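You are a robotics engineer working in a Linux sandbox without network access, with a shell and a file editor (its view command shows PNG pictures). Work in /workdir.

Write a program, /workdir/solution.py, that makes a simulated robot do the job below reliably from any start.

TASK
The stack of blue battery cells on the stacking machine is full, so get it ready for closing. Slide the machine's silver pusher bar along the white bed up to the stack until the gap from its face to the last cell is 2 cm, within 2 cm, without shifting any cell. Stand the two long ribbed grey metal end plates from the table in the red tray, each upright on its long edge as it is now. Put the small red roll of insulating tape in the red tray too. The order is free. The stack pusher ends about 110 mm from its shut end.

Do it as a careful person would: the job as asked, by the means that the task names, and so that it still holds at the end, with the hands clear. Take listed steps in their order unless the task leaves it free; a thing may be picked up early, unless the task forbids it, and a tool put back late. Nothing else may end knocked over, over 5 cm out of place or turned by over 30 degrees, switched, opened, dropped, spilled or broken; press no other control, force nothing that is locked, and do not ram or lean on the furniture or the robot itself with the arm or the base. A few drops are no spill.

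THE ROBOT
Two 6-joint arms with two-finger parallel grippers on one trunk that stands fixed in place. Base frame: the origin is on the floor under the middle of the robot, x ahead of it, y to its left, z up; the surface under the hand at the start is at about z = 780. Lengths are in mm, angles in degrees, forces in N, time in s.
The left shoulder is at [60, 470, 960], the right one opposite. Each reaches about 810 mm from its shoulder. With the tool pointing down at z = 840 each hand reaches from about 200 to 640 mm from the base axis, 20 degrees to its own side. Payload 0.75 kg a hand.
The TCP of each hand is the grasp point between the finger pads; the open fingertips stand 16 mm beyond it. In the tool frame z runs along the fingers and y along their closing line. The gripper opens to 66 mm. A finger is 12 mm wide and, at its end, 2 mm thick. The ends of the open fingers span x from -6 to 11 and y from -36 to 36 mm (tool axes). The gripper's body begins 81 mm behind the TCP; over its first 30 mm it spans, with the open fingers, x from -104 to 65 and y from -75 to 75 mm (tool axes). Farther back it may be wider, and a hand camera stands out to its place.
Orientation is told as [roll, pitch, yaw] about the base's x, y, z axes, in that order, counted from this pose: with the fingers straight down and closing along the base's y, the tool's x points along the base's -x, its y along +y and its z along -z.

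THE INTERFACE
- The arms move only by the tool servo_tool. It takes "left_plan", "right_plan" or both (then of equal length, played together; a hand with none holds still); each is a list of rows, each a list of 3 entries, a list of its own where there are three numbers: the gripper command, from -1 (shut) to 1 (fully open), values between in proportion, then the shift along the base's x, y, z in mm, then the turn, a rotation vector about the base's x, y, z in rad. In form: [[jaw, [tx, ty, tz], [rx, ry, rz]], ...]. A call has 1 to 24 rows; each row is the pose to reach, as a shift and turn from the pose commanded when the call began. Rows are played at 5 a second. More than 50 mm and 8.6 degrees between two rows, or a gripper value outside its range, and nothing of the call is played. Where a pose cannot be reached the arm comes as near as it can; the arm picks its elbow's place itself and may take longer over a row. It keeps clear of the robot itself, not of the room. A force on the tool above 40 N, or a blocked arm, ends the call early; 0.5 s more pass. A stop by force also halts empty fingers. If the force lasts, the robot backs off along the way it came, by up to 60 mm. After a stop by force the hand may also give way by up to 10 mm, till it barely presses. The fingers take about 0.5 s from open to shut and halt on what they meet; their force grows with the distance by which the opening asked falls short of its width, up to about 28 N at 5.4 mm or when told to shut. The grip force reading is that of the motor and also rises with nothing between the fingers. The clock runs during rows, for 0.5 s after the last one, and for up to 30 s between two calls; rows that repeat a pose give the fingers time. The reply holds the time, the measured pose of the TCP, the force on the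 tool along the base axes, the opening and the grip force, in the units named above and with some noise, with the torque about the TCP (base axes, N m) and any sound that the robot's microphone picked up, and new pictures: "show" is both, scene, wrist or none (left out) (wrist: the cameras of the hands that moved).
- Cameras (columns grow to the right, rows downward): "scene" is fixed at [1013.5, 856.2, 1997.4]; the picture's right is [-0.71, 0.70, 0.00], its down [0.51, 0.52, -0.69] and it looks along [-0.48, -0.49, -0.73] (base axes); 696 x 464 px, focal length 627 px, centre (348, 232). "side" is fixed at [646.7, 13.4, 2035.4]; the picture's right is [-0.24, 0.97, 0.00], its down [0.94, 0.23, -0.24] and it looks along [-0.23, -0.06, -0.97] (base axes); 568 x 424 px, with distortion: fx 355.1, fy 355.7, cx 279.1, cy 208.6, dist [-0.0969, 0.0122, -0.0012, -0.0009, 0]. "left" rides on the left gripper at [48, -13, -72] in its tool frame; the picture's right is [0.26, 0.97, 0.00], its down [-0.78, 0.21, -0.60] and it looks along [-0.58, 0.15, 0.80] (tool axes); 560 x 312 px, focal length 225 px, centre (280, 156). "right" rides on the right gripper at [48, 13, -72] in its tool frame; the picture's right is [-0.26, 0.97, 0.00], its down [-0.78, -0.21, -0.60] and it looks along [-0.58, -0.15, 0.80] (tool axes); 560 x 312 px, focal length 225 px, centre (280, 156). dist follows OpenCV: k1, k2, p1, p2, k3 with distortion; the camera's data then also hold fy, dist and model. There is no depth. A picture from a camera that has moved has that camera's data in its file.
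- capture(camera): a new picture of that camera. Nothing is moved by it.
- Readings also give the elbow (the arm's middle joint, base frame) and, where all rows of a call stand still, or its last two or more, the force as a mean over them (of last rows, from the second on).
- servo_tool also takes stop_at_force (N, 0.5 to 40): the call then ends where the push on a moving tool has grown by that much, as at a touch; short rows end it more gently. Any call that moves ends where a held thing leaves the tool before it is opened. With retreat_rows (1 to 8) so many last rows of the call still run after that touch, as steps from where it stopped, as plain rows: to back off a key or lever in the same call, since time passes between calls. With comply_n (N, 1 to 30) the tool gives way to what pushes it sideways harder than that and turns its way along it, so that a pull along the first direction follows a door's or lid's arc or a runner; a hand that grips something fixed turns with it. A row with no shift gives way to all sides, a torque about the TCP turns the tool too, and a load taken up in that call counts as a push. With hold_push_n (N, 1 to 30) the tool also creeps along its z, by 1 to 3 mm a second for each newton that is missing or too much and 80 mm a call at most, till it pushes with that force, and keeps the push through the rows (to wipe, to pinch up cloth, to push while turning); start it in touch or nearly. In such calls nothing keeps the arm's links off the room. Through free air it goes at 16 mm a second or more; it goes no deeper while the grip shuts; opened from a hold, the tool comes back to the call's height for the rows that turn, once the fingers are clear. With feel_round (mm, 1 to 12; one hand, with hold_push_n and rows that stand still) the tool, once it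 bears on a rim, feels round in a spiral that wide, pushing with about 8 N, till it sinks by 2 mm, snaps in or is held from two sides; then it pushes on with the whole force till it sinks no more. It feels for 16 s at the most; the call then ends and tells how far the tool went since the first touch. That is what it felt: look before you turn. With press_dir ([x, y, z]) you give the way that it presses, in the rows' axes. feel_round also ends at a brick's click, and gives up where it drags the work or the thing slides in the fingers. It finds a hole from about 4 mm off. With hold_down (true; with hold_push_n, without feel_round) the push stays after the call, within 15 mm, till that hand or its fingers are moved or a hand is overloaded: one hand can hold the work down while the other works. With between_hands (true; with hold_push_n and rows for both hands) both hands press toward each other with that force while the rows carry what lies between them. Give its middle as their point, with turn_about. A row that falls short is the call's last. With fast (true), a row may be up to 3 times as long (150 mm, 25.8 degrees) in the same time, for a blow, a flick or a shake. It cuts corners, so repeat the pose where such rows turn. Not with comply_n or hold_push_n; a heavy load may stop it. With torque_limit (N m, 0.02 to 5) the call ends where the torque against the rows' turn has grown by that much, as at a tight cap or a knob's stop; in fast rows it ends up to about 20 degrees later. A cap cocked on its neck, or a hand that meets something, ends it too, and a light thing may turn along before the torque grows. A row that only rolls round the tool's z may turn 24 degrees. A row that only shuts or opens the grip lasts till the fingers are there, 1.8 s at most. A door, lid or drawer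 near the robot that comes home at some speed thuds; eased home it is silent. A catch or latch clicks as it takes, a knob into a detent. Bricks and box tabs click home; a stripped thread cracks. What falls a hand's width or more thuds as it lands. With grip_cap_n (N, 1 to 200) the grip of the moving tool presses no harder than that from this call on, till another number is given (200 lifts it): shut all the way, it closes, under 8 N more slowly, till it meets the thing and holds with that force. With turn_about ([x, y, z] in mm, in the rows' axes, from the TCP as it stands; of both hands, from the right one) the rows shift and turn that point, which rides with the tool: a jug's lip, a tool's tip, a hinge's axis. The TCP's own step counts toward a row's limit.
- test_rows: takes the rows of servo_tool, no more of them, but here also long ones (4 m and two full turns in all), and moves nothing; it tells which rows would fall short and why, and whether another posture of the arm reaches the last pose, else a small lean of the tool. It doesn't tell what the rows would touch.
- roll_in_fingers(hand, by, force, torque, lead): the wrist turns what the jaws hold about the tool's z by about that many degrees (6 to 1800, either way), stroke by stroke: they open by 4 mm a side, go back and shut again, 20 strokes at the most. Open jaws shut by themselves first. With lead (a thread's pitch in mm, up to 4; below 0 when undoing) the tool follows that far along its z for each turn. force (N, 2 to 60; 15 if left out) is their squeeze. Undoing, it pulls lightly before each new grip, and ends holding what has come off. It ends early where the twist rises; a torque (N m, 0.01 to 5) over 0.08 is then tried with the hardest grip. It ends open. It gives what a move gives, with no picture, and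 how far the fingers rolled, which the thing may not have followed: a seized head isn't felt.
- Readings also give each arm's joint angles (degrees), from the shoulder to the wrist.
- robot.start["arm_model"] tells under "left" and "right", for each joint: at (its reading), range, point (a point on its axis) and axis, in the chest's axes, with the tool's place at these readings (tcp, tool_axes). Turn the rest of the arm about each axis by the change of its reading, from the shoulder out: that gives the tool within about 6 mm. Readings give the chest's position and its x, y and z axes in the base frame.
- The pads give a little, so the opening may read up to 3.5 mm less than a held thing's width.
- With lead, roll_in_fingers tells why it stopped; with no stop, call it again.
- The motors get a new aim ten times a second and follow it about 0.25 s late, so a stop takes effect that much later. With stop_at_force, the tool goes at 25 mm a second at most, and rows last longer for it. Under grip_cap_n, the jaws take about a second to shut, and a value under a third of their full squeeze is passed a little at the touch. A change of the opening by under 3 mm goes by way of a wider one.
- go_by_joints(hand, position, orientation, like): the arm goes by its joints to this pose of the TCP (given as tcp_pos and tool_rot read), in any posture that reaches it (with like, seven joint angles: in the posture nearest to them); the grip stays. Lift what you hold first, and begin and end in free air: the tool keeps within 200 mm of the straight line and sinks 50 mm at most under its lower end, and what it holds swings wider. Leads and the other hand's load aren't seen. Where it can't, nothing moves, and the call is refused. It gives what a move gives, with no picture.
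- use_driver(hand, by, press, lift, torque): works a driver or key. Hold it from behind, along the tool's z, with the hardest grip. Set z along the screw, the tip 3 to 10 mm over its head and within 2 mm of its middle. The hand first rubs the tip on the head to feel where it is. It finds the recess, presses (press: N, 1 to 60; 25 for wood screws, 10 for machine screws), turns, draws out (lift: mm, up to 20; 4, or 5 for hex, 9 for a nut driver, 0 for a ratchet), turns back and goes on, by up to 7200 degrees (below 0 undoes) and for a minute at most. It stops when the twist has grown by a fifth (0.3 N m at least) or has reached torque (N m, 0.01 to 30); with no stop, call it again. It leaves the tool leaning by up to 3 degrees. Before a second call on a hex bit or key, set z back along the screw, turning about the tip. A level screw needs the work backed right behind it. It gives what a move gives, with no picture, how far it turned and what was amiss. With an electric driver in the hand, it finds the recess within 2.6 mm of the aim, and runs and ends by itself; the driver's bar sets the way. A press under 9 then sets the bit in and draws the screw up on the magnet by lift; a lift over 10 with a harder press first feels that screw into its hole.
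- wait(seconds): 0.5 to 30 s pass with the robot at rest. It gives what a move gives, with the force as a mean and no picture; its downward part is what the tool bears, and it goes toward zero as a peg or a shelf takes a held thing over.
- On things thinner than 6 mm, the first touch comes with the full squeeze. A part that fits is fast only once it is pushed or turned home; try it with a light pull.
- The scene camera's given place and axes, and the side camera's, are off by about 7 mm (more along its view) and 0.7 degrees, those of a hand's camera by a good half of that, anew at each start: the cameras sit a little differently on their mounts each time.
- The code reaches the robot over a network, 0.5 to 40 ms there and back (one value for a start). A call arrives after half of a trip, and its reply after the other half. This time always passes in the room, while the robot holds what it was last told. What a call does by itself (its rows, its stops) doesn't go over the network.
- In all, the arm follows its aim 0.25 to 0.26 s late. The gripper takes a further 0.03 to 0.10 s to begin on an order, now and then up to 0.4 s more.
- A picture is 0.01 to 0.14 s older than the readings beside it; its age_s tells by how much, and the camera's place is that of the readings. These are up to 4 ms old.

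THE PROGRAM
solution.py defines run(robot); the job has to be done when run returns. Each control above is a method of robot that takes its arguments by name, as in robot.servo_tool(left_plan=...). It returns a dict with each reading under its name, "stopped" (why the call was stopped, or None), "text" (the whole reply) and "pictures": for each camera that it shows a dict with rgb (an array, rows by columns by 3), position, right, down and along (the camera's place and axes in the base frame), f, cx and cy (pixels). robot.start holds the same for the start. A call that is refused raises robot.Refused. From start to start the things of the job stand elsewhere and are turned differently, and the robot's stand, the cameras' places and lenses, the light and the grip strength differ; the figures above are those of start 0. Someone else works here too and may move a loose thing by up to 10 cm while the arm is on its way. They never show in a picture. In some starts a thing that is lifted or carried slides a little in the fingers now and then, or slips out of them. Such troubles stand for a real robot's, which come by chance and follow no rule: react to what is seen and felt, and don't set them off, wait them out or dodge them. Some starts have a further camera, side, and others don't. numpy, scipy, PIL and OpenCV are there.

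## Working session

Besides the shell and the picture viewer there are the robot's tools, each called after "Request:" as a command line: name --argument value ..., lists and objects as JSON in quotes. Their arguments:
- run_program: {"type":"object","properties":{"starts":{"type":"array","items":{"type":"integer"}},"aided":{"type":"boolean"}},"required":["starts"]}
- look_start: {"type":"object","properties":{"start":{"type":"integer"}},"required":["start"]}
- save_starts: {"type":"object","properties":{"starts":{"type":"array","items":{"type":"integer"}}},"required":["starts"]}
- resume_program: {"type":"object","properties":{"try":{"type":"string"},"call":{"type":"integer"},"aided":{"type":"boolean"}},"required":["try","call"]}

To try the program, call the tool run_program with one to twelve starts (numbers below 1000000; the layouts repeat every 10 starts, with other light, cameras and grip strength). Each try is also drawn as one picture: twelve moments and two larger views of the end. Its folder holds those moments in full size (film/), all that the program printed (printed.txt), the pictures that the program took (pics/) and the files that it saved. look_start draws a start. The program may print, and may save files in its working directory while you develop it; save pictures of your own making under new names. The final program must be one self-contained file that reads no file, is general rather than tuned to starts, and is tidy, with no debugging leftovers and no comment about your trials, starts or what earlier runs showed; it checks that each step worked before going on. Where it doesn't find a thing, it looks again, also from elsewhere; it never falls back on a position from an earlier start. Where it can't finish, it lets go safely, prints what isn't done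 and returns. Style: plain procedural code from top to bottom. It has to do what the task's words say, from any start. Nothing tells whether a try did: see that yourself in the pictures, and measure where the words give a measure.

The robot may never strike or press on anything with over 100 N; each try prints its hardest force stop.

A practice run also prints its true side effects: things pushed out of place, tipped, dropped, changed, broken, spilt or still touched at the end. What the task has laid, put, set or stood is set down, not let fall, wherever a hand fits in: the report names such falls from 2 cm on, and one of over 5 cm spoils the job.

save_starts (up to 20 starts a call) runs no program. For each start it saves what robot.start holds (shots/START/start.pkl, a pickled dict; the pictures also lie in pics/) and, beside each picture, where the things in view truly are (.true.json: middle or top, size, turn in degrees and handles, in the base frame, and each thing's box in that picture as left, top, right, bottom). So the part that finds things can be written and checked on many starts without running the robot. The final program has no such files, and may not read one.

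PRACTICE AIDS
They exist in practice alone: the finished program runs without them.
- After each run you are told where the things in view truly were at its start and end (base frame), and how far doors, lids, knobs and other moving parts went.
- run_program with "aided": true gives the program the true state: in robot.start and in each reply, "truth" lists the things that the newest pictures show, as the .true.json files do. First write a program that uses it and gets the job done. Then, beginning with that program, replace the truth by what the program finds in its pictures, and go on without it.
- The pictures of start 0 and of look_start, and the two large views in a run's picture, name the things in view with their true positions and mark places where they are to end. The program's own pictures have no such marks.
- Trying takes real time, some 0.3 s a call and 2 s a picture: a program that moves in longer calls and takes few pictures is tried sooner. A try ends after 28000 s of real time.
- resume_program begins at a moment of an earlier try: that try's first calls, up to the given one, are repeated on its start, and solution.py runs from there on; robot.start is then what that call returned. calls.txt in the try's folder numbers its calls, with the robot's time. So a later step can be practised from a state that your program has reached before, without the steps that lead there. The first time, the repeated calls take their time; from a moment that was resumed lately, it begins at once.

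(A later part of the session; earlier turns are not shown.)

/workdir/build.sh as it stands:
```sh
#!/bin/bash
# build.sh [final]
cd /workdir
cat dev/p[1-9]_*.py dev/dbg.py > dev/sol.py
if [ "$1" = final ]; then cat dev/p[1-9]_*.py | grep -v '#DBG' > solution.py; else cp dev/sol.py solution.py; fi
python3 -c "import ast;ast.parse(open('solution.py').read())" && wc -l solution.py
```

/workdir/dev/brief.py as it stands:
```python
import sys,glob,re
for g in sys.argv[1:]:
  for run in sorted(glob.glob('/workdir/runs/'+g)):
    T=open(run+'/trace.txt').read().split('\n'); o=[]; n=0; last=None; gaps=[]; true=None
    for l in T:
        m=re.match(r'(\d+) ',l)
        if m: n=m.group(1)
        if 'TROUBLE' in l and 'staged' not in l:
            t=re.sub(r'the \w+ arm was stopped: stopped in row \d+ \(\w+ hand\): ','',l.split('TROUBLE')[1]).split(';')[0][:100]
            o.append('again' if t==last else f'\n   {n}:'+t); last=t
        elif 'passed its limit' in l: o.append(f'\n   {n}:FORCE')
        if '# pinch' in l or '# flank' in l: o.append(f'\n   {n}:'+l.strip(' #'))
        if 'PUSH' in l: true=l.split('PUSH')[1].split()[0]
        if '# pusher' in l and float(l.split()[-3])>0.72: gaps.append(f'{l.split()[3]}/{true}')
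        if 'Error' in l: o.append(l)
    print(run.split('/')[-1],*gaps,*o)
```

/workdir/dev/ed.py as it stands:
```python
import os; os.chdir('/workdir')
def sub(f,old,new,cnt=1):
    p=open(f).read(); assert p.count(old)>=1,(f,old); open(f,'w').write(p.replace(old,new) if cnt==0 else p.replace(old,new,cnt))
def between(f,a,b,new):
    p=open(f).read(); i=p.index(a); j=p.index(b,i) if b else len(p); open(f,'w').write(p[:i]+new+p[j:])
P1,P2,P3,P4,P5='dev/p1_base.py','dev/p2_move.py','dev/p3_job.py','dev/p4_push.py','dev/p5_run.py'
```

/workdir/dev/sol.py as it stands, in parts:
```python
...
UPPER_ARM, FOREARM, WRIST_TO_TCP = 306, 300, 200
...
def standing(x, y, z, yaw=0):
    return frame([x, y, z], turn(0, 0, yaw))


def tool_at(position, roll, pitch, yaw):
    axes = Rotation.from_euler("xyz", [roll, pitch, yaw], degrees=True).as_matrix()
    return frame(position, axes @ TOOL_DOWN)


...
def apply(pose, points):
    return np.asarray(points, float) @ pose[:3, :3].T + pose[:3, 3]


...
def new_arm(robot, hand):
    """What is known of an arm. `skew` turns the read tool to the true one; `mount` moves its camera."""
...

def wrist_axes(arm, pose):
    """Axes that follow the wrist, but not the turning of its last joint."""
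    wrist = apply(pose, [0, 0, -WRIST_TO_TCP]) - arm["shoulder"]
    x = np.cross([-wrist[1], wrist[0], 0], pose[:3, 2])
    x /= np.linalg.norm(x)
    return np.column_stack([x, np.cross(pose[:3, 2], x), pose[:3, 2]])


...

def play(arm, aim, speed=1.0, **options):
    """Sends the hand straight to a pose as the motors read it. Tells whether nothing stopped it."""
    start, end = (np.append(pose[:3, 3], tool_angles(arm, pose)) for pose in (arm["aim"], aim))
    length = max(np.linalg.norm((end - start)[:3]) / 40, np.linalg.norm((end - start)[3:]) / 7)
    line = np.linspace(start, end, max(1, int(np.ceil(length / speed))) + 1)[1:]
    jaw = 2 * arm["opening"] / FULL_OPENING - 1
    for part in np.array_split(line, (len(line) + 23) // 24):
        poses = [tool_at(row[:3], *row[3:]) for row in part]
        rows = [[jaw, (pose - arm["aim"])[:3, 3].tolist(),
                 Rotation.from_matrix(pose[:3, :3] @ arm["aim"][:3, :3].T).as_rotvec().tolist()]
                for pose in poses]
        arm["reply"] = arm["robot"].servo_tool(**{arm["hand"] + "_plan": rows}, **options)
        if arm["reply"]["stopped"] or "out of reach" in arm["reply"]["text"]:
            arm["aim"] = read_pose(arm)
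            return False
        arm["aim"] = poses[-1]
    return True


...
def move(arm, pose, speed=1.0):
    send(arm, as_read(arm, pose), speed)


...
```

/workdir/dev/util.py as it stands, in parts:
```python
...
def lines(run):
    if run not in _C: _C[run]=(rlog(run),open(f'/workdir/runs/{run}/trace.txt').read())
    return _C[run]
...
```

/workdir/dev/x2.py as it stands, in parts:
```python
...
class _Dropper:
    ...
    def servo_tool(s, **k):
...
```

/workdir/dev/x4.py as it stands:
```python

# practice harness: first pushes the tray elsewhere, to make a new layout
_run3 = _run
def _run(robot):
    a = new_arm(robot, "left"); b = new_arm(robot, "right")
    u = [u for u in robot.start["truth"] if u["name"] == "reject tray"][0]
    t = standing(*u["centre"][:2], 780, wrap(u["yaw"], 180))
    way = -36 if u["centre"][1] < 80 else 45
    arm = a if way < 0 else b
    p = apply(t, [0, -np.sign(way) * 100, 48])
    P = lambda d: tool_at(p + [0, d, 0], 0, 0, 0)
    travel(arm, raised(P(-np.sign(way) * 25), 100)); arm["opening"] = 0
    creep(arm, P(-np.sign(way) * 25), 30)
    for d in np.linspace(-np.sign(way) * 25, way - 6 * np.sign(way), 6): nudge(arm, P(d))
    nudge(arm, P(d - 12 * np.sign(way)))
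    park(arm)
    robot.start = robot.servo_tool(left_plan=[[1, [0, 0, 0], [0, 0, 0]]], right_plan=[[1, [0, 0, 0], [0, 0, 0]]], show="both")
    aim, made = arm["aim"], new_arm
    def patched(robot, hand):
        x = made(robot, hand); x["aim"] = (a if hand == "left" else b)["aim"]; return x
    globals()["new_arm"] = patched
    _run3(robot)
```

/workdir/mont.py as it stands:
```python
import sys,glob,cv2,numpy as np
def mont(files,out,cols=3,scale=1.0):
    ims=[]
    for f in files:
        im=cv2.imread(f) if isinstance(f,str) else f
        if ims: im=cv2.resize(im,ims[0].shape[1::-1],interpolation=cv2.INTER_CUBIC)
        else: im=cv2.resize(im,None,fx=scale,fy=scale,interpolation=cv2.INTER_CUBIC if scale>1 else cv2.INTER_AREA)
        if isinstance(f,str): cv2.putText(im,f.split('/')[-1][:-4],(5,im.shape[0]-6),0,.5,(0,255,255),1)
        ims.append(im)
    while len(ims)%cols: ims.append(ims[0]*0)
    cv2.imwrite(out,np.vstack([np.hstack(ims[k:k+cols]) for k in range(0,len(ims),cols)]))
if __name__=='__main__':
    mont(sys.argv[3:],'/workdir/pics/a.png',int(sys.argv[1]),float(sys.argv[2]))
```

Request:
run_program --starts '[719,715,714,713]' --aided true

```text
start 719: the program ran to its end; ended at 337 s after 303 calls; force stops 0; side effects: none; picture: runs/026_start719/film.png
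truly, at the start (base frame, mm): stack pusher middle [788.0, 301.0, 899.0], slid to -150.0 (shut 90.0, open -500.0); ribbed end plate middle [274.0, 387.0, 816.0], turned -177.0 degrees; reject tray middle [404.0, 22.0, 805.0], turned 19.0 degrees; ribbed end plate middle [354.0, 354.0, 816.0], turned -11.0 degrees; insulating tape middle [367.0, -217.0, 789.0], turned 77.0 degrees; busbar middle [425.0, 563.0, 787.0], turned -87.0 degrees; busbar middle [473.0, 563.0, 787.0], turned -91.0 degrees; busbar middle [425.0, 619.0, 787.0], turned -93.0 degrees; busbar tray middle [450.0, 620.0, 790.0], turned -90.0 degrees; stack press button middle [560.0, -485.0, 832.0], slid to -0.0 (shut 0.0, open 5.0); pusher back button middle [560.0, -430.0, 832.0], slid to -0.0 (shut 0.0, open 5.0); busbar middle [473.0, 619.0, 787.0], turned -94.0 degrees; cell call button middle [560.0, -540.0, 832.0], slid to -0.0 (shut 0.0, open 5.0); clamp switch middle [560.0, -608.0, 838.0], turned to -45.0 degrees (shut -45.0, open 45.0); busbar middle [425.0, 675.0, 787.0], turned -94.0 degrees
truly, at the end (base frame, mm): stack pusher middle [788.0, 172.0, 899.0], slid to -20.6 (shut 90.0, open -500.0); ribbed end plate middle [274.0, 387.0, 816.0], turned -177.0 degrees; reject tray middle [406.0, -18.0, 805.0], turned 19.0 degrees; ribbed end plate middle [403.0, 5.0, 820.0], turned -71.0 degrees; insulating tape middle [330.0, -100.0, 793.0], turned 149.0 degrees; busbar middle [425.0, 563.0, 787.0], turned -87.0 degrees; pusher back button middle [560.0, -430.0, 832.0], slid to -0.0 (shut 0.0, open 5.0); stack press button middle [560.0, -485.0, 832.0], slid to -0.0 (shut 0.0, open 5.0); cell call button middle [560.0, -540.0, 832.0], slid to -0.0 (shut 0.0, open 5.0); busbar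 middle [473.0, 563.0, 787.0], turned -91.0 degrees; busbar middle [425.0, 619.0, 787.0], turned -93.0 degrees; busbar tray middle [450.0, 620.0, 790.0], turned -90.0 degrees; clamp switch middle [560.0, -608.0, 838.0], turned to -45.0 degrees (shut -45.0, open 45.0); busbar middle [473.0, 619.0, 787.0], turned -94.0 degrees; busbar middle [425.0, 675.0, 787.0], turned -94.0 degrees
truly, parts that move: stack pusher slides from 90 (shut) to -500 (open) mm: -150 at the start, -150 to -20.6 on the way, -20.6 at the end; stack press button slides from 0 (shut) to 5 (open) mm: -0 at the start, -0 to -0 on the way, -0 at the end; pusher back button slides from 0 (shut) to 5 (open) mm: -0 at the start, -0 to -0 on the way, -0 at the end; cell call button slides from 0 (shut) to 5 (open) mm: -0 at the start, -0 to -0 on the way, -0 at the end; clamp switch turns from -45 (shut) to 45 (open) degrees: -45 at the start, -45 to -45 on the way, -45 at the end; middle cupboard left door turns from 0 (shut) to 110 (open) degrees: 0 at the start, 0 to 0 on the way, 0 at the end; hold-down clamp slides from 0 (shut) to 10 (open) mm: -0 at the start, -0 to -0 on the way, -0 at the end
Not done: standing the end plates in the tray (the fingers met something on the way down to the end plate).

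start 715: the program ran to its end; ended at 277 s after 251 calls; force stops 0; side effects: none; picture: runs/026_start715/film.png
truly, at the start (base frame, mm): stack pusher middle [788.0, 351.0, 899.0], slid to -150.0 (shut 90.0, open -500.0); ribbed end plate middle [283.0, 450.0, 816.0], turned 0.0 degrees; reject tray middle [417.0, 54.0, 805.0], turned -5.0 degrees; ribbed end plate middle [353.0, 450.0, 816.0], turned 0.0 degrees; insulating tape middle [331.0, -140.0, 789.0], turned -1.0 degrees; cell call button middle [560.0, -490.0, 832.0], slid to -0.0 (shut 0.0, open 5.0); stack press button middle [560.0, -435.0, 832.0], slid to -0.0 (shut 0.0, open 5.0); main switch middle [325.0, -757.0, 852.0], turned to 0.0 degrees (shut -90.0, open 0.0); clamp switch middle [560.0, -558.0, 838.0], turned to -45.0 degrees (shut -45.0, open 45.0); pusher back button middle [560.0, -380.0, 832.0], slid to -0.0 (shut 0.0, open 5.0)
truly, at the end (base frame, mm): stack pusher middle [788.0, 223.0, 899.0], slid to -22.3 (shut 90.0, open -500.0); ribbed end plate middle [426.0, 81.0, 820.0], turned 86.0 degrees; reject tray middle [418.0, 11.0, 805.0], turned -4.0 degrees; ribbed end plate middle [420.0, 22.0, 820.0], turned 85.0 degrees; insulating tape middle [335.0, -24.0, 793.0], turned 30.0 degrees; stack press button middle [560.0, -435.0, 832.0], slid to -0.0 (shut 0.0, open 5.0); pusher back button middle [560.0, -380.0, 832.0], slid to -0.0 (shut 0.0, open 5.0); cell call button middle [560.0, -490.0, 832.0], slid to -0.0 (shut 0.0, open 5.0); busbar middle [425.0, 613.0, 787.0], turned -87.0 degrees; clamp switch middle [560.0, -558.0, 838.0], turned to -45.0 degrees (shut -45.0, open 45.0); busbar middle [473.0, 613.0, 787.0], turned -91.0 degrees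; main switch middle [325.0, -757.0, 852.0], turned to 0.0 degrees (shut -90.0, open 0.0); busbar middle [425.0, 669.0, 787.0], turned -93.0 degrees; busbar tray middle [450.0, 670.0, 790.0], turned -90.0 degrees; busbar middle [473.0, 669.0, 787.0], turned -94.0 degrees
truly, parts that move: stack pusher slides from 90 (shut) to -500 (open) mm: -150 at the start, -150.2 to -22.3 on the way, -22.3 at the end; cell call button slides from 0 (shut) to 5 (open) mm: -0 at the start, -0 to -0 on the way, -0 at the end; stack press button slides from 0 (shut) to 5 (open) mm: -0 at the start, -0 to -0 on the way, -0 at the end; main switch turns from -90 (shut) to 0 (open) degrees: 0 at the start, 0 to 0 on the way, 0 at the end; clamp switch turns from -45 (shut) to 45 (open) degrees: -45 at the start, -45 to -45 on the way, -45 at the end; pusher back button slides from 0 (shut) to 5 (open) mm: -0 at the start, -0 to -0 on the way, -0 at the end

start 714: the program ran to its end; ended at 15 s after 13 calls; force stops 0; side effects: none; picture: runs/026_start714/film.png
truly, at the start (base frame, mm): stack pusher middle [788.0, 351.0, 899.0], slid to -150.0 (shut 90.0, open -500.0); ribbed end plate middle [311.0, 429.0, 816.0], turned -7.0 degrees; reject tray middle [412.0, 111.0, 805.0], turned -7.0 degrees; ribbed end plate middle [383.0, 394.0, 816.0], turned 5.0 degrees; insulating tape middle [337.0, -216.0, 789.0], turned 175.0 degrees; main switch middle [325.0, -757.0, 852.0], turned to 0.0 degrees (shut -90.0, open 0.0); cell call button middle [560.0, -490.0, 832.0], slid to -0.0 (shut 0.0, open 5.0); stack press button middle [560.0, -435.0, 832.0], slid to -0.0 (shut 0.0, open 5.0); clamp switch middle [560.0, -558.0, 838.0], turned to -45.0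 degrees (shut -45.0, open 45.0); pusher back button middle [560.0, -380.0, 832.0], slid to -0.0 (shut 0.0, open 5.0); busbar middle [425.0, 613.0, 787.0], turned -87.0 degrees
truly, at the end (base frame, mm): stack pusher middle [788.0, 351.0, 899.0], slid to -150.0 (shut 90.0, open -500.0); ribbed end plate middle [311.0, 429.0, 816.0], turned -7.0 degrees; reject tray middle [410.0, 136.0, 805.0], turned -7.0 degrees; ribbed end plate middle [383.0, 394.0, 816.0], turned 5.0 degrees; insulating tape middle [337.0, -216.0, 789.0], turned 175.0 degrees; busbar middle [425.0, 613.0, 787.0], turned -87.0 degrees; pusher back button middle [560.0, -380.0, 832.0], slid to -0.0 (shut 0.0, open 5.0); busbar middle [473.0, 613.0, 787.0], turned -91.0 degrees
truly, parts that move: stack pusher slides from 90 (shut) to -500 (open) mm: -150 at the start, -150 to -150 on the way, -150 at the end; main switch turns from -90 (shut) to 0 (open) degrees: 0 at the start, 0 to 0 on the way, 0 at the end; cell call button slides from 0 (shut) to 5 (open) mm: -0 at the start, -0 to -0 on the way, -0 at the end; stack press button slides from 0 (shut) to 5 (open) mm: -0 at the start, -0 to -0 on the way, -0 at the end; clamp switch turns from -45 (shut) to 45 (open) degrees: -45 at the start, -45 to -45 on the way, -45 at the end; pusher back button slides from 0 (shut) to 5 (open) mm: -0 at the start, -0 to -0 on the way, -0 at the end
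  for d in np.linspace(-np.sign(way) * 25, way - 6 * np.sign(way), 6): nudge(arm, P(d))
                                                                         ~~~~~^^^^^^^^^^^
  File "solution.py", line 434, in nudge
    send(arm, standing(*np.clip(lead(arm), -12, [12, 12, 25])) @ as_read(arm, pose), 0.2)
    ~~~~^^^^^^^^^^^^^^^^^^^^^^^^^^^^^^^^^^^^^^^^^^^^^^^^^^^^^^^^^^^^^^^^^^^^^^^^^^^^^^^^^
  File "solution.py", line 401, in send
    raise Trouble(f"the {arm['hand']} arm was stopped: {arm['reply']['stopped'] or 'out of reach'}")
<run_path>.Trouble: the right arm was stopped: out of reach

start 713: the program ran to its end; ended at 12 s after 11 calls; force stops 0; side effects: reject tray is still touched; picture: runs/026_start713/film.png
truly, at the start (base frame, mm): stack pusher middle [788.0, 301.0, 899.0], slid to -150.0 (shut 90.0, open -500.0); ribbed end plate middle [283.0, 400.0, 816.0], turned 0.0 degrees; reject tray middle [393.0, 94.0, 805.0], turned -172.0 degrees; ribbed end plate middle [441.0, 383.0, 816.0], turned -140.0 degrees; insulating tape middle [361.0, -123.0, 789.0], turned -130.0 degrees
truly, at the end (base frame, mm): stack pusher middle [788.0, 301.0, 899.0], slid to -150.0 (shut 90.0, open -500.0); ribbed end plate middle [283.0, 400.0, 816.0], turned 0.0 degrees; reject tray middle [391.0, 121.0, 805.0], turned -171.0 degrees; ribbed end plate middle [441.0, 383.0, 816.0], turned -140.0 degrees; insulating tape middle [413.0, -103.0, 789.0], turned -129.0 degrees
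truly, parts that move: stack pusher slides from 90 (shut) to -500 (open) mm: -150 at the start, -150 to -150 on the way, -150 at the end; middle cupboard left door turns from 0 (shut) to 110 (open) degrees: 0 at the start, 0 to 0 on the way, 0 at the end
  for d in np.linspace(-np.sign(way) * 25, way - 6 * np.sign(way), 6): nudge(arm, P(d))
                                                                         ~~~~~^^^^^^^^^^^
  File "solution.py", line 434, in nudge
    send(arm, standing(*np.clip(lead(arm), -12, [12, 12, 25])) @ as_read(arm, pose), 0.2)
    ~~~~^^^^^^^^^^^^^^^^^^^^^^^^^^^^^^^^^^^^^^^^^^^^^^^^^^^^^^^^^^^^^^^^^^^^^^^^^^^^^^^^^
  File "solution.py", line 401, in send
    raise Trouble(f"the {arm['hand']} arm was stopped: {arm['reply']['stopped'] or 'out of reach'}")
<run_path>.Trouble: the right arm was stopped: out of reach
```

```bash
cd /workdir/dev; python3 brief.py '026*'; for r in ../runs/026*; do echo $r $(grep -h "way\|# tip" $r/trace.txt | tr -d '#\n' | tr -s ' '); done; cd ..; ./build.sh final
```

```text
026_start713
026_start714
026_start715 149.8/-150.0 81.3/-81.3 22.2/-22.3
026_start719 148.9/-150.0 78.4/-79.5 19.9/-20.6 
   138: stow_plate the left arm was stopped: out of reach again again again again again again 
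   178: stow_plate the fingers met something on the way down to the end plate again again again
../runs/026_start713 for d in np.linspace(-np.sign(way) brief.py dbg.py ed.py fing.py fits.pkl lib0.py mounts.npy moved.py mposes.npy p1_base.py p2_move.py p3_job.py p4_push.py p5_run.py sol.py t1.py t10.py t11.py t12.py t13.py t14.py t15.py t16.py t17.py t18.py t19.py t2.py t20.py t21.py t22.py t23.py t24.py t25.py t26.py t27.py t28.py t3.py t30.py t31.py t32.py t33.py t34.py t35.py t4.py t5.py t6.py t7.py t8.py t9.py tr.sh util.py v1.py x1.py x2.py x3.py x4.py 25, way - 6 brief.py dbg.py ed.py fing.py fits.pkl lib0.py mounts.npy moved.py mposes.npy p1_base.py p2_move.py p3_job.py p4_push.py p5_run.py sol.py t1.py t10.py t11.py t12.py t13.py t14.py t15.py t16.py t17.py t18.py t19.py t2.py t20.py t21.py t22.py t23.py t24.py t25.py t26.py t27.py t28.py t3.py t30.py t31.py t32.py t33.py t34.py t35.py t4.py t5.py t6.py t7.py t8.py t9.py tr.sh util.py v1.py x1.py x2.py x3.py x4.py np.sign(way), 6): nudge(arm, P(d))
../runs/026_start714 for d in np.linspace(-np.sign(way) brief.py dbg.py ed.py fing.py fits.pkl lib0.py mounts.npy moved.py mposes.npy p1_base.py p2_move.py p3_job.py p4_push.py p5_run.py sol.py t1.py t10.py t11.py t12.py t13.py t14.py t15.py t16.py t17.py t18.py t19.py t2.py t20.py t21.py t22.py t23.py t24.py t25.py t26.py t27.py t28.py t3.py t30.py t31.py t32.py t33.py t34.py t35.py t4.py t5.py t6.py t7.py t8.py t9.py tr.sh util.py v1.py x1.py x2.py x3.py x4.py 25, way - 6 brief.py dbg.py ed.py fing.py fits.pkl lib0.py mounts.npy moved.py mposes.npy p1_base.py p2_move.py p3_job.py p4_push.py p5_run.py sol.py t1.py t10.py t11.py t12.py t13.py t14.py t15.py t16.py t17.py t18.py t19.py t2.py t20.py t21.py t22.py t23.py t24.py t25.py t26.py t27.py t28.py t3.py t30.py t31.py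 t32.py t33.py t34.py t35.py t4.py t5.py t6.py t7.py t8.py t9.py tr.sh util.py v1.py x1.py x2.py x3.py x4.py np.sign(way), 6): nudge(arm, P(d))
../runs/026_start715 tape way 1 0 39.00 plate way (0, 0, 0, 8) tip 6 tip 4 plate way (0, 0, 0, 0)
../runs/026_start719 tape way 1 0 38.00 plate way (0, 180, 0, 8) tip 6 tip 2 plate way (180, 0, 0, 0) TROUBLE stow_plate the fingers met something on the way down to the end plate plate way (180, 0, 0, 0) TROUBLE stow_plate the fingers met something on the way down to the end plate plate way (180, 0, 0, 0) TROUBLE stow_plate the fingers met something on the way down to the end plate plate way (180, 0, 0, 0) TROUBLE stow_plate the fingers met something on the way down to the end plate
1079 solution.py
```

```bash
cd /workdir/dev; python3 - <<'E'
from util import *
L,T=lines('026_start719')
for i in [128,132,133,136,137,138,140,141,142,143,144,146,148,150,152,154,156,160,164,168,170,172,174,176,177,178]:
    r=L[i]
    if 'left_tcp_pos' in r and not 'scene' in r.get('pictures',{}): print(i,np.round(r['left_tcp_pos']),np.round(r['left_tool_rot']),np.round(r['left_joint angles']),np.round(r['left_wrist_force']),*[l[:330 if i<139 else 40] for l in r['text'].split('\n') if 'reach' in l])
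print([(j['at'],j['range']) for j in L[0]['arm_model']['left']['joints']] if 'arm_model' in L[0] else '')
E
grep -A3 "^13[5-8] " ../runs/026_start719/trace.txt | cut -c1-130 | head -20
```

```text
128 [400.   2. 847.] [   0.   -6. -162.] [  52.   58.    0.   37.    6.   87. -111.] [-8. 12. -2.]
132 [401.   3. 893.] [  -1.   -7. -162.] [  52.   61.    0.   21.    6.  101. -110.] [-15.  19.  -3.]
133 [401.   3. 890.] [  -1.   -7. -162.] [  52.   62.    0.   21.    6.  100. -110.] [ 6. -6.  4.]
138 [398.   3. 898.] [  -2.   -8. -162.] [  52.   63.    0.   16.    7.  104. -109.] [ 4. -3.  2.] left hand out of reach, approached as far as the arm can: row 1 (row 1: the arm is stretched; short by 6.0 mm and 1.0 degrees)
141 [396.   5. 890.] [  -3.   -8. -162.] [  52.   63.    0.   18.    7.  104. -109.] [ 10. -12.  -1.] left hand out of reach, approached as fa
144 [394.   7. 890.] [  -3.   -8. -162.] [  52.   63.    0.   18.    7.  105. -109.] [ 2. -3. -6.] left hand out of reach, approached as fa
150 [393.   9. 902.] [  -3.   -8. -162.] [  52.   62.    0.   19.    7.  105. -109.] [-1. -1. -6.] left hand out of reach, approached as fa
156 [392.  11. 922.] [  -3.   -8. -162.] [  52.   61.    0.   16.    7.  108. -108.] [-4.  5. -4.] left hand out of reach, approached as fa
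160 [ 300.   46. 1027.] [ -0.   2. -59.] [60. 28.  0. 56.  0. 98.  2.] [  9. -14.   1.]
164 [ 305.  464. 1108.] [  1.  19. -93.] [ 16. -21.   0. 104. -19. 100. -80.] [10. -5.  8.]
168 [269. 383. 911.] [  2.  -1. -87.] [ 22. -19.   0. 140.   0.  57. -65.] [-8.  2.  2.]
170 [275. 383. 892.] [  3.  -2. -87.] [ 22. -16.   0. 141.   0.  51. -66.] [1. 1. 7.]
172 [273. 382. 870.] [  3.  -2. -87.] [ 22. -13.   0. 144.   0.  46. -65.] [2. 0. 7.]
174 [274. 383. 848.] [  3.  -2. -87.] [ 22.  -9.   0. 145.   0.  40. -65.] [ 0. -2.  8.]
176 [274. 383. 847.] [  3.  -2. -87.] [ 22.  -8.   0. 145.   0.  40. -65.] [ 0. -1.  8.]
177 [273. 383. 846.] [  3.  -2. -87.] [ 22.  -8.   0. 146.   0.  40. -66.] [ 2. -3.  6.]
178 [273. 382. 846.] [  3.  -2. -87.] [ 22.  -8.   0. 146.   1.  40. -66.] [-2. -1.  7.]
135 l t144 d[-1 -0 -2.0] p[399.1 3.2 882.2] r[-1.8 -7.3 -161.9] F[ 11 -12   2] o41.7
136 capture {'camera': 'scene'}
   # watch [401.2 -39.5 785.0 20.4 0.88] [401.2 -39.5 785.0 20.4 0.88]
137 capture {'camera': 'scene'}
   # watch [401.2 -39.5 785.0 20.4 0.88] [401.2 -39.5 785.0 20.4 0.88]
138 l t145 d[-2 5 27.0] p[397.8 2.9 897.5] r[-1.5 -7.5 -162.0] F[ 4 -3  2] o41.7 !left hand out of reach, approached as far as the
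   # TROUBLE stow_plate the left arm was stopped: out of reach
139 capture {'camera': 'scene'}
   # watch [401.2 -39.5 785.0 20.4 0.82] [401.2 -39.5 785.0 20.4 0.82]Traceback (most recent call last):
  File "<stdin>", line 6, in <module>
KeyError: 'joints'
```

```bash
cd /workdir/dev; python3 - <<'E'
from util import *
L,T=lines('026_start719')
m=L[0]['arm_model']['left']; print({k:v for k,v in m.items() if k in('range','at')}); print(L[0]['chest position'])
print([l for l in L[177]['text'].split('\n') if not l.startswith(('left_','right_','chest'))])
E
sed -n '/^166 /,/^179 /p' ../runs/026_start719/trace.txt | sed 's/\.0\b//g' | cut -c1-130; sed -n '/^131 /,/^142 /p' ../runs/025_start709/trace.txt | sed 's/\.0\b//g'| cut -c1-130
```

```text
{'at': [17.15, -6.03, 0.0, 86.7, 0.06, 99.9, 17.12], 'range': [[-175.0, 175.0], [-104.0, 70.0], [0.0, 0.0], [2.0, 178.0], [-175.0, 175.0], [-105.0, 126.0], [-175.0, 175.0]]}
[-0.0, 0.1, 959.9]
['clock: 177.0', "left joints allow a turn about the tool's z of: [110.0, -240.0]"]
166 l t167 d[0 0 -45] p[269 380.6 913.9] r[2.9 -1.5 -87.3] F[1 2 7] o39.8
167 l t168 d[0 0 0] p[268.6 380.8 913.1] r[2.9 -1.5 -87.3] F[ 1 -1  7] o39.8 PIC TRUE plate [274, 387, 816] -177 0
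   # plate? [273.1 387.5 781.9 94.8 0.58] [273.1 384.8 779.9 95.1 -0.98 -0.19 -0.00] 0.94 0.65 0.00
168 l t169 d[5 2 0] p[269.2 383.4 910.9] r[2.4 -1.2 -87.4] F[-8  2  2] o39.8
169 l t170 d[4 -1 -11] p[276.8 382 901.9] r[2.8 -1.4 -87.4] F[-3 -1  5] o39.8
170 l t171 d[-4 1 -11] p[275.3 382.7 892.1] r[3 -1.5 -87.4] F[1 1 7] o39.8
171 l t172 d[-2 0 -11] p[273.1 382.8 881.3] r[2.9 -1.5 -87.3] F[2 1 7] o39.8
172 l t173 d[0 0 -11] p[272.9 382.4 869.9] r[2.9 -1.5 -87.3] F[2 0 7] o39.8
173 l t174 d[0 0 -11] p[273.5 382.9 859.1] r[3 -1.5 -87.4] F[ 0 -3  7] o39.8
174 l t175 d[-0 -0 -11] p[273.7 382.8 847.5] r[2.9 -1.5 -87.4] F[ 0 -2  8] o39.8
175 l t175 d[-0 0 0] p[273.6 382.8 847.1] r[2.9 -1.5 -87.4] F[1 0 8] o39.8
176 l t176 d[-0 0 0] p[273.5 382.9 847] r[2.9 -1.5 -87.4] F[ 0 -1  8] o39.8
177 l t177 d[-0 -0 0] p[272.6 382.6 846] r[2.7 -1.6 -87.4] F[ 2 -3  6] o39.8
178 l t178 d[2 -1 -1] p[272.6 382.1 846] r[2.7 -1.7 -87.4] F[-2 -1  7] o39.8
   # TROUBLE stow_plate the fingers met something on the way down to the end plate
179 capture {'camera': 'scene'}
131 l t132 d[-30 -90 -157] p[271.6 382.6 942.2] r[-0.70 -1.9 -87.8] F[1 2 6] o66
132 l t133 d[0 0 -45] p[271.7 380.6 896.2] r[-0.60 -2.3 -87.8] F[0 0 6] o39.9
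133 l t134 d[0 0 0] p[271.4 380.7 895.4] r[-0.60 -2.3 -87.9] F[-1  0  7] o39.9 PIC TRUE plate [274, 387, 816] -177 0
   # plate? [273.7 385.8 781.8 95.5 0.60] [273.9 384 780 95.3 -0.56 -0.20 0.00] 0.94 0.67 0.00
134 l t135 d[3 1 -12] p[273.8 380.3 884.2] r[-0.70 -2.2 -87.6] F[ 0 -1  7] o39.9
135 l t136 d[0 2 -13] p[274.1 381.8 872] r[-0.60 -2.2 -87.5] F[ 0 -2  8] o39.9
136 l t137 d[0 0 -12] p[274.3 382.6 859.6] r[-0.60 -2.2 -87.5] F[ 0 -2  8] o39.9
137 l t138 d[-0 -1 -12] p[273.6 383 848.3] r[-0.60 -2.2 -87.3] F[ 1 -1  7] o39.9
138 l t139 d[1 -1 -12] p[274.9 382.3 836.6] r[-0.60 -2.2 -87.2] F[ 1 -1  8] o39.9
139 l t140 d[0 0 0] p[274.9 382 836.2] r[-0.60 -2.4 -87.2] F[ 1  0 11] o25.9
140 l t140 d[0 0 0] p[274.9 382 836.2] r[-0.60 -2.4 -87.2] F[-1  1 12] o25.9 PIC TRUE plate [275, 387, 816] -177 0
   # hold [0.69 1.4 -0.87 0.18 0.79 -0.25] 0.93 1
   # held at [275.2 384.7 816.5] 95.53 0.63
141 l t141 d[-1 0 7] p[271.3 383 836.5] r[-1.6 -2 -87] F[  3   1 -13] o25.9
142 l t142 d[3 -1 15] p[269.2 383.5 846.6] r[-2.7 -1.6 -87] F[  2   0 -15] o25.9
```

```bash
cd /workdir; cat > dev/x5.py <<'E'

def _run(robot):
    a = new_arm(robot, "left")
    home = tool_at([500, 470, 1000], 0, 0, 0)
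    def raw(d, n):
        r = robot.servo_tool(left_plan=[[1, (np.array(d) * (k + 1) / n).tolist(), [0, 0, 0]] for k in range(n)])
        print(d, np.round(r["left_tcp_pos"]), np.round(r["left_tool_rot"], 1), round(r["left_joint angles"][3]), r["stopped"], *[l[-120:] for l in r["text"].split("\n") if "reach" in l])
    move(a, home)
    raw([30, 0, 0], 3); raw([-30, 0, 0], 3)
    raw([30, 0, 0], 3); raw([15, 0, 0], 3); raw([25, 0, 0], 4); raw([0, 0, 0], 1); raw([-70, 0, 0], 7)
    raw([90, 0, 0], 9); raw([0, 0, 0], 1); raw([-90, 0, 0], 9)
    r = robot.go_by_joints(hand="left", position=[500, 470, 1000], orientation=[0, 0, 0], like=a["reply"]["left_joint angles"])
    print(r["left_tcp_pos"], r["clock"])
    raw([30, 0, 0], 3); raw([-30, 0, 0], 3)
E
./build.sh; cat dev/sol.py dev/x5.py > solution.py
```

```text
1142 solution.py
```

Request:
resume_program --try "025_start610" --call 2 --aided true

```text
start 610: the program ran to its end; ended at 20 s after 14 calls; force stops 0; side effects: none; picture: runs/027_start610/film.png
truly, at the start (base frame, mm): stack pusher middle [788.0, 301.0, 899.0], slid to -150.0 (shut 90.0, open -500.0); ribbed end plate middle [274.0, 424.0, 816.0], turned 6.0 degrees; reject tray middle [395.0, 106.0, 805.0], turned 172.0 degrees; ribbed end plate middle [353.0, 400.0, 816.0], turned 0.0 degrees; insulating tape middle [390.0, -147.0, 789.0], turned 17.0 degrees; busbar middle [425.0, 563.0, 787.0], turned -87.0 degrees; busbar middle [473.0, 563.0, 787.0], turned -91.0 degrees; busbar middle [425.0, 619.0, 787.0], turned -93.0 degrees; busbar tray middle [450.0, 620.0, 790.0], turned -90.0 degrees; busbar middle [473.0, 619.0, 787.0], turned -94.0 degrees; busbar middle [425.0, 675.0, 787.0], turned -94.0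 degrees; busbar middle [473.0, 675.0, 787.0], turned -89.0 degrees; stack press button middle [560.0, -485.0, 832.0], slid to -0.0 (shut 0.0, open 5.0); pusher back button middle [560.0, -430.0, 832.0], slid to -0.0 (shut 0.0, open 5.0); cell call button middle [560.0, -540.0, 832.0], slid to -0.0 (shut 0.0, open 5.0); clamp switch middle [560.0, -608.0, 838.0], turned to -45.0 degrees (shut -45.0, open 45.0)
truly, at the end (base frame, mm): stack pusher middle [788.0, 301.0, 899.0], slid to -150.0 (shut 90.0, open -500.0); ribbed end plate middle [274.0, 424.0, 816.0], turned 6.0 degrees; reject tray middle [395.0, 106.0, 805.0], turned 172.0 degrees; ribbed end plate middle [353.0, 400.0, 816.0], turned 0.0 degrees; insulating tape middle [390.0, -147.0, 789.0], turned 17.0 degrees; busbar middle [473.0, 563.0, 787.0], turned -91.0 degrees; busbar middle [425.0, 563.0, 787.0], turned -87.0 degrees; busbar middle [473.0, 619.0, 787.0], turned -94.0 degrees; busbar tray middle [450.0, 620.0, 790.0], turned -90.0 degrees; busbar middle [425.0, 619.0, 787.0], turned -93.0 degrees; busbar middle [473.0, 675.0, 787.0], turned -89.0 degrees; busbar middle [425.0, 675.0, 787.0], turned -94.0 degrees; height gauge block middle [460.0, 780.0, 825.0], turned -85.0 degrees; mica board middle [310.0, 750.0, 781.0], turned -90.0 degrees; stack press button middle [560.0, -485.0, 832.0], slid to -0.0 (shut 0.0, open 5.0); pusher back button middle [560.0, -430.0, 832.0], slid to -0.0 (shut 0.0, open 5.0)
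truly, parts that move: stack pusher slides from 90 (shut) to -500 (open) mm: -150 at the start, -150 to -150 on the way, -150 at the end; stack press button slides from 0 (shut) to 5 (open) mm: -0 at the start, -0 to -0 on the way, -0 at the end; pusher back button slides from 0 (shut) to 5 (open) mm: -0 at the start, -0 to -0 on the way, -0 at the end; cell call button slides from 0 (shut) to 5 (open) mm: -0 at the start, -0 to -0 on the way, -0 at the end; clamp switch turns from -45 (shut) to 45 (open) degrees: -45 at the start, -45 to -45 on the way, -45 at the end
[30, 0, 0] [526. 470. 998.] [-0.1  0.  -0.1] 72 None
[-30, 0, 0] [500. 470. 988.] [-0.1  1.5 -0.1] 80 None
[30, 0, 0] [ 527.  470. 1000.] [-0.1  0.  -0.1] 71 None
[15, 0, 0] [542. 470. 998.] [-0.1  0.  -0.1] 66 None
[25, 0, 0] [568. 470. 998.] [-0.1  0.1 -0.1] 56 None
[0, 0, 0] [568. 470. 998.] [-0.1  0.1 -0.1] 55 None
[-70, 0, 0] [500. 471. 987.] [-0.1  1.5 -0.1] 80 None
[90, 0, 0] [588. 470. 997.] [-0.1  0.1 -0.1] 45 None
[0, 0, 0] [588. 470. 998.] [-0.1  0.1 -0.1] 45 None
[-90, 0, 0] [501. 471. 988.] [-0.2  1.5 -0.1] 80 None
[500.0, 471.0, 987.7] 17.4
[30, 0, 0] [527. 471. 993.] [-0.1  0.9 -0.2] 71 None
[-30, 0, 0] [502. 470. 981.] [-0.1  2.4 -0.1] 80 None
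```

```bash
cd /workdir; sed -i 's/\[500, 470, 1000\], 0/[565, 470, 1000], 0/; s/position=\[500, 470, 1000\]/position=[500, 470, 1030]/' dev/x5.py; cat dev/sol.py dev/x5.py > solution.py
```

```text
(no output)
```

Request:
resume_program --try "025_start610" --call 2

```text
start 610: the program ran to its end; ended at 19 s after 14 calls; force stops 0; side effects: none; picture: runs/028_start610/film.png
truly, at the start (base frame, mm): stack pusher middle [788.0, 301.0, 899.0], slid to -150.0 (shut 90.0, open -500.0); ribbed end plate middle [274.0, 424.0, 816.0], turned 6.0 degrees; reject tray middle [395.0, 106.0, 805.0], turned 172.0 degrees; ribbed end plate middle [353.0, 400.0, 816.0], turned 0.0 degrees; insulating tape middle [390.0, -147.0, 789.0], turned 17.0 degrees; busbar middle [425.0, 563.0, 787.0], turned -87.0 degrees; busbar middle [473.0, 563.0, 787.0], turned -91.0 degrees; busbar middle [425.0, 619.0, 787.0], turned -93.0 degrees; busbar tray middle [450.0, 620.0, 790.0], turned -90.0 degrees; busbar middle [473.0, 619.0, 787.0], turned -94.0 degrees; busbar middle [425.0, 675.0, 787.0], turned -94.0 degrees; busbar middle [473.0, 675.0, 787.0], turned -89.0 degrees; stack press button middle [560.0, -485.0, 832.0], slid to -0.0 (shut 0.0, open 5.0); pusher back button middle [560.0, -430.0, 832.0], slid to -0.0 (shut 0.0, open 5.0); cell call button middle [560.0, -540.0, 832.0], slid to -0.0 (shut 0.0, open 5.0); clamp switch middle [560.0, -608.0, 838.0], turned to -45.0 degrees (shut -45.0, open 45.0)
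truly, at the end (base frame, mm): stack pusher middle [788.0, 301.0, 899.0], slid to -150.0 (shut 90.0, open -500.0); ribbed end plate middle [274.0, 424.0, 816.0], turned 6.0 degrees; reject tray middle [395.0, 106.0, 805.0], turned 172.0 degrees; ribbed end plate middle [353.0, 400.0, 816.0], turned 0.0 degrees; insulating tape middle [390.0, -147.0, 789.0], turned 17.0 degrees; busbar middle [473.0, 563.0, 787.0], turned -91.0 degrees; busbar middle [425.0, 563.0, 787.0], turned -87.0 degrees; busbar middle [473.0, 619.0, 787.0], turned -94.0 degrees; busbar tray middle [450.0, 620.0, 790.0], turned -90.0 degrees; busbar middle [425.0, 619.0, 787.0], turned -93.0 degrees; busbar middle [473.0, 675.0, 787.0], turned -89.0 degrees; busbar middle [425.0, 675.0, 787.0], turned -94.0 degrees; height gauge block middle [460.0, 780.0, 825.0], turned -85.0 degrees; mica board middle [310.0, 750.0, 781.0], turned -90.0 degrees; stack press button middle [560.0, -485.0, 832.0], slid to -0.0 (shut 0.0, open 5.0); pusher back button middle [560.0, -430.0, 832.0], slid to -0.0 (shut 0.0, open 5.0)
truly, parts that move: stack pusher slides from 90 (shut) to -500 (open) mm: -150 at the start, -150 to -150 on the way, -150 at the end; stack press button slides from 0 (shut) to 5 (open) mm: -0 at the start, -0 to -0 on the way, -0 at the end; pusher back button slides from 0 (shut) to 5 (open) mm: -0 at the start, -0 to -0 on the way, -0 at the end; cell call button slides from 0 (shut) to 5 (open) mm: -0 at the start, -0 to -0 on the way, -0 at the end; clamp switch turns from -45 (shut) to 45 (open) degrees: -45 at the start, -45 to -45 on the way, -45 at the end
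[30, 0, 0] [593. 470. 997.] [-0.1  0.1 -0.1] 42 None
[-30, 0, 0] [565. 470. 983.] [-0.1  1.8 -0.1] 57 None
[30, 0, 0] [593. 470. 998.] [-0.1  0.1 -0.1] 42 None
[15, 0, 0] [608. 470. 996.] [-0.1  0.1 -0.1] 31 None
[25, 0, 0] [617. 470. 997.] [-0.1  0.2 -0.1] 16 None and out of reach, approached as far as the arm can: row 2 (row 2: the arm is stretched; short by 5.0 mm and 0.0 degrees)
[0, 0, 0] [617. 470. 997.] [-0.1  0.  -0.1] 16 None
[-70, 0, 0] [548. 471. 983.] [-0.1  1.7 -0.1] 64 None
[90, 0, 0] [616. 470. 994.] [-0.1  0.6  0. ] 17 None nd out of reach, approached as far as the arm can: row 8 (row 8: the arm is stretched; short by 10.0 mm and 0.0 degrees)
[0, 0, 0] [617. 470. 996.] [-0.1  0.1  0. ] 17 None
[-90, 0, 0] [529. 470. 984.] [-0.1  1.6 -0.1] 71 None
[504.0, 470.9, 1012.8] 17.2
[30, 0, 0] [ 527.  470. 1023.] [-0.1  1.  -0.1] 66 None
[-30, 0, 0] [ 503.  470. 1011.] [-0.1  2.5 -0.1] 74 None
```

```bash
cd /workdir/dev; python3 - <<'E'
from ed import *
sub(P2,'''def wrist_axes(arm, pose):
    """Axes that follow the wrist, but not the turning of its last joint."""
    wrist = apply(pose, [0, 0, -WRIST_TO_TCP]) - arm["shoulder"]
''','''def shoulder_to_wrist(arm, pose):
    return apply(pose, [0, 0, -WRIST_TO_TCP]) - arm["shoulder"]


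def wrist_axes(arm, pose):
    """Axes that follow the wrist, but not the turning of its last joint."""
    wrist = shoulder_to_wrist(arm, pose)
''')
sub(P2,'''    wrist = apply(pose, [0, 0, -WRIST_TO_TCP]) - arm["shoulder"]
    span''','''    wrist = shoulder_to_wrist(arm, pose)
    span''')
sub(P2,'''def play(arm''','''def unstretched(arm, pose):
    """The pose, drawn toward the shoulder where the arm would be fully stretched."""
    wrist = shoulder_to_wrist(arm, pose)
    return standing(*wrist * min(0, (UPPER_ARM + FOREARM - 6) / np.linalg.norm(wrist) - 1)) @ pose


def play(arm''')
sub(P2,'poses = [tool_at(row[:3], *row[3:]) for row in part]','poses = [unstretched(arm, tool_at(row[:3], *row[3:])) for row in part]')
sub('dev/x4.py','tool_at(p + [0, d, 0], 0, 0, 0)','tool_at(p + [0, d, 0], 0 if way < 0 else 20, 0, 0)')
E
cd ..; ./build.sh; cat dev/sol.py dev/x4.py > solution.py
```

```text
1152 solution.py
```

Request:
run_program --starts '[719,714,713]' --aided true

```text
start 719: the program ran to its end; ended at 323 s after 275 calls; force stops 0; side effects: none; picture: runs/029_start719/film.png
truly, at the start (base frame, mm): stack pusher middle [788.0, 301.0, 899.0], slid to -150.0 (shut 90.0, open -500.0); ribbed end plate middle [274.0, 387.0, 816.0], turned -177.0 degrees; reject tray middle [404.0, 22.0, 805.0], turned 19.0 degrees; ribbed end plate middle [354.0, 354.0, 816.0], turned -11.0 degrees; insulating tape middle [367.0, -217.0, 789.0], turned 77.0 degrees; busbar middle [425.0, 563.0, 787.0], turned -87.0 degrees; busbar middle [473.0, 563.0, 787.0], turned -91.0 degrees; busbar middle [425.0, 619.0, 787.0], turned -93.0 degrees; busbar tray middle [450.0, 620.0, 790.0], turned -90.0 degrees; stack press button middle [560.0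, -485.0, 832.0], slid to -0.0 (shut 0.0, open 5.0); pusher back button middle [560.0, -430.0, 832.0], slid to -0.0 (shut 0.0, open 5.0); busbar middle [473.0, 619.0, 787.0], turned -94.0 degrees; cell call button middle [560.0, -540.0, 832.0], slid to -0.0 (shut 0.0, open 5.0); clamp switch middle [560.0, -608.0, 838.0], turned to -45.0 degrees (shut -45.0, open 45.0); busbar middle [425.0, 675.0, 787.0], turned -94.0 degrees
truly, at the end (base frame, mm): stack pusher middle [788.0, 170.0, 899.0], slid to -19.4 (shut 90.0, open -500.0); ribbed end plate middle [382.0, 55.0, 820.0], turned 109.0 degrees; reject tray middle [406.0, -17.0, 805.0], turned 20.0 degrees; ribbed end plate middle [401.0, 7.0, 820.0], turned -71.0 degrees; insulating tape middle [329.0, -99.0, 793.0], turned 74.0 degrees; busbar middle [425.0, 563.0, 787.0], turned -87.0 degrees; pusher back button middle [560.0, -430.0, 832.0], slid to -0.0 (shut 0.0, open 5.0); busbar middle [473.0, 563.0, 787.0], turned -91.0 degrees; stack press button middle [560.0, -485.0, 832.0], slid to -0.0 (shut 0.0, open 5.0); busbar middle [425.0, 619.0, 787.0], turned -93.0 degrees; busbar tray middle [450.0, 620.0, 790.0], turned -90.0 degrees; cell call button middle [560.0, -540.0, 832.0], slid to -0.0 (shut 0.0, open 5.0); busbar middle [473.0, 619.0, 787.0], turned -94.0 degrees; busbar middle [425.0, 675.0, 787.0], turned -94.0 degrees; clamp switch middle [560.0, -608.0, 838.0], turned to -45.0 degrees (shut -45.0, open 45.0); busbar middle [473.0, 675.0, 787.0], turned -89.0 degrees
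truly, parts that move: stack pusher slides from 90 (shut) to -500 (open) mm: -150 at the start, -150 to -19.4 on the way, -19.4 at the end; stack press button slides from 0 (shut) to 5 (open) mm: -0 at the start, -0 to -0 on the way, -0 at the end; pusher back button slides from 0 (shut) to 5 (open) mm: -0 at the start, -0 to -0 on the way, -0 at the end; cell call button slides from 0 (shut) to 5 (open) mm: -0 at the start, -0 to -0 on the way, -0 at the end; clamp switch turns from -45 (shut) to 45 (open) degrees: -45 at the start, -45 to -45 on the way, -45 at the end; middle cupboard left door turns from 0 (shut) to 110 (open) degrees: 0 at the start, 0 to 0 on the way, 0 at the end; hold-down clamp slides from 0 (shut) to 10 (open) mm: -0 at the start, -0 to -0 on the way, -0 at the end

start 714: the program ran to its end; ended at 319 s after 285 calls; force stops 0; side effects: none; picture: runs/029_start714/film.png
truly, at the start (base frame, mm): stack pusher middle [788.0, 351.0, 899.0], slid to -150.0 (shut 90.0, open -500.0); ribbed end plate middle [311.0, 429.0, 816.0], turned -7.0 degrees; reject tray middle [412.0, 111.0, 805.0], turned -7.0 degrees; ribbed end plate middle [383.0, 394.0, 816.0], turned 5.0 degrees; insulating tape middle [337.0, -216.0, 789.0], turned 175.0 degrees; main switch middle [325.0, -757.0, 852.0], turned to 0.0 degrees (shut -90.0, open 0.0); cell call button middle [560.0, -490.0, 832.0], slid to -0.0 (shut 0.0, open 5.0); stack press button middle [560.0, -435.0, 832.0], slid to -0.0 (shut 0.0, open 5.0); clamp switch middle [560.0, -558.0, 838.0], turned to -45.0 degrees (shut -45.0, open 45.0); pusher back button middle [560.0, -380.0, 832.0], slid to -0.0 (shut 0.0, open 5.0); busbar middle [425.0, 613.0, 787.0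], turned -87.0 degrees
truly, at the end (base frame, mm): stack pusher middle [788.0, 223.0, 899.0], slid to -21.5 (shut 90.0, open -500.0); ribbed end plate middle [419.0, 214.0, 820.0], turned 80.0 degrees; reject tray middle [405.0, 144.0, 805.0], turned -11.0 degrees; ribbed end plate middle [409.0, 160.0, 820.0], turned 80.0 degrees; insulating tape middle [298.0, 119.0, 793.0], turned -163.0 degrees; stack press button middle [560.0, -435.0, 832.0], slid to -0.0 (shut 0.0, open 5.0); cell call button middle [560.0, -490.0, 832.0], slid to -0.0 (shut 0.0, open 5.0); pusher back button middle [560.0, -380.0, 832.0], slid to -0.0 (shut 0.0, open 5.0); busbar middle [425.0, 613.0, 787.0], turned -87.0 degrees; clamp switch middle [560.0, -558.0, 838.0], turned to -45.0 degrees (shut -45.0, open 45.0); main switch middle [325.0, -757.0, 852.0], turned to 0.0 degrees (shut -90.0, open 0.0); busbar middle [473.0, 613.0, 787.0], turned -91.0 degrees; busbar middle [425.0, 669.0, 787.0], turned -93.0 degrees; busbar tray middle [450.0, 670.0, 790.0], turned -90.0 degrees; busbar middle [473.0, 669.0, 787.0], turned -94.0 degrees
truly, parts that move: stack pusher slides from 90 (shut) to -500 (open) mm: -150 at the start, -150 to -21.5 on the way, -21.5 at the end; main switch turns from -90 (shut) to 0 (open) degrees: 0 at the start, 0 to 0 on the way, 0 at the end; cell call button slides from 0 (shut) to 5 (open) mm: -0 at the start, -0 to -0 on the way, -0 at the end; stack press button slides from 0 (shut) to 5 (open) mm: -0 at the start, -0 to -0 on the way, -0 at the end; clamp switch turns from -45 (shut) to 45 (open) degrees: -45 at the start, -45 to -45 on the way, -45 at the end; pusher back button slides from 0 (shut) to 5 (open) mm: -0 at the start, -0 to -0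 on the way, -0 at the end; middle cupboard right door turns from 0 (shut) to 110 (open) degrees: 0 at the start, 0 to 0 on the way, 0 at the end; middle cupboard left door turns from 0 (shut) to 110 (open) degrees: 0 at the start, 0 to 0 on the way, 0 at the end

start 713: the program ran to its end; ended at 269 s after 245 calls; force stops 1, the hardest at 40 N; side effects: none; picture: runs/029_start713/film.png
truly, at the start (base frame, mm): stack pusher middle [788.0, 301.0, 899.0], slid to -150.0 (shut 90.0, open -500.0); ribbed end plate middle [283.0, 400.0, 816.0], turned 0.0 degrees; reject tray middle [393.0, 94.0, 805.0], turned -172.0 degrees; ribbed end plate middle [441.0, 383.0, 816.0], turned -140.0 degrees; insulating tape middle [361.0, -123.0, 789.0], turned -130.0 degrees
truly, at the end (base frame, mm): stack pusher middle [788.0, 172.0, 899.0], slid to -21.3 (shut 90.0, open -500.0); ribbed end plate middle [380.0, 200.0, 820.0], turned 98.0 degrees; reject tray middle [390.0, 133.0, 805.0], turned -171.0 degrees; ribbed end plate middle [387.0, 143.0, 820.0], turned -82.0 degrees; insulating tape middle [301.0, 69.0, 793.0], turned -86.0 degrees; busbar middle [425.0, 563.0, 787.0], turned -87.0 degrees; pusher back button middle [560.0, -430.0, 832.0], slid to -0.0 (shut 0.0, open 5.0); busbar middle [473.0, 563.0, 787.0], turned -91.0 degrees; stack press button middle [560.0, -485.0, 832.0], slid to -0.0 (shut 0.0, open 5.0); busbar middle [425.0, 619.0, 787.0], turned -93.0 degrees; cell call button middle [560.0, -540.0, 832.0], slid to -0.0 (shut 0.0, open 5.0); busbar tray middle [450.0, 620.0, 790.0], turned -90.0 degrees; busbar middle [473.0, 619.0, 787.0], turned -94.0 degrees; clamp switch middle [560.0, -608.0, 838.0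], turned to -45.0 degrees (shut -45.0, open 45.0); busbar middle [425.0, 675.0, 787.0], turned -94.0 degrees; busbar middle [473.0, 675.0, 787.0], turned -89.0 degrees
truly, parts that move: stack pusher slides from 90 (shut) to -500 (open) mm: -150 at the start, -150.2 to -21.3 on the way, -21.3 at the end; middle cupboard left door turns from 0 (shut) to 110 (open) degrees: 0 at the start, 0 to 0 on the way, 0 at the end; pusher back button slides from 0 (shut) to 5 (open) mm: -0 at the start, -0 to -0 on the way, -0 at the end; stack press button slides from 0 (shut) to 5 (open) mm: -0 at the start, -0 to -0 on the way, -0 at the end; cell call button slides from 0 (shut) to 5 (open) mm: -0 at the start, -0 to -0 on the way, -0 at the end; clamp switch turns from -45 (shut) to 45 (open) degrees: -45 at the start, -45 to -45 on the way, -45 at the end; hold-down clamp slides from 0 (shut) to 10 (open) mm: -0 at the start, -0 to -0 on the way, -0 at the end
```

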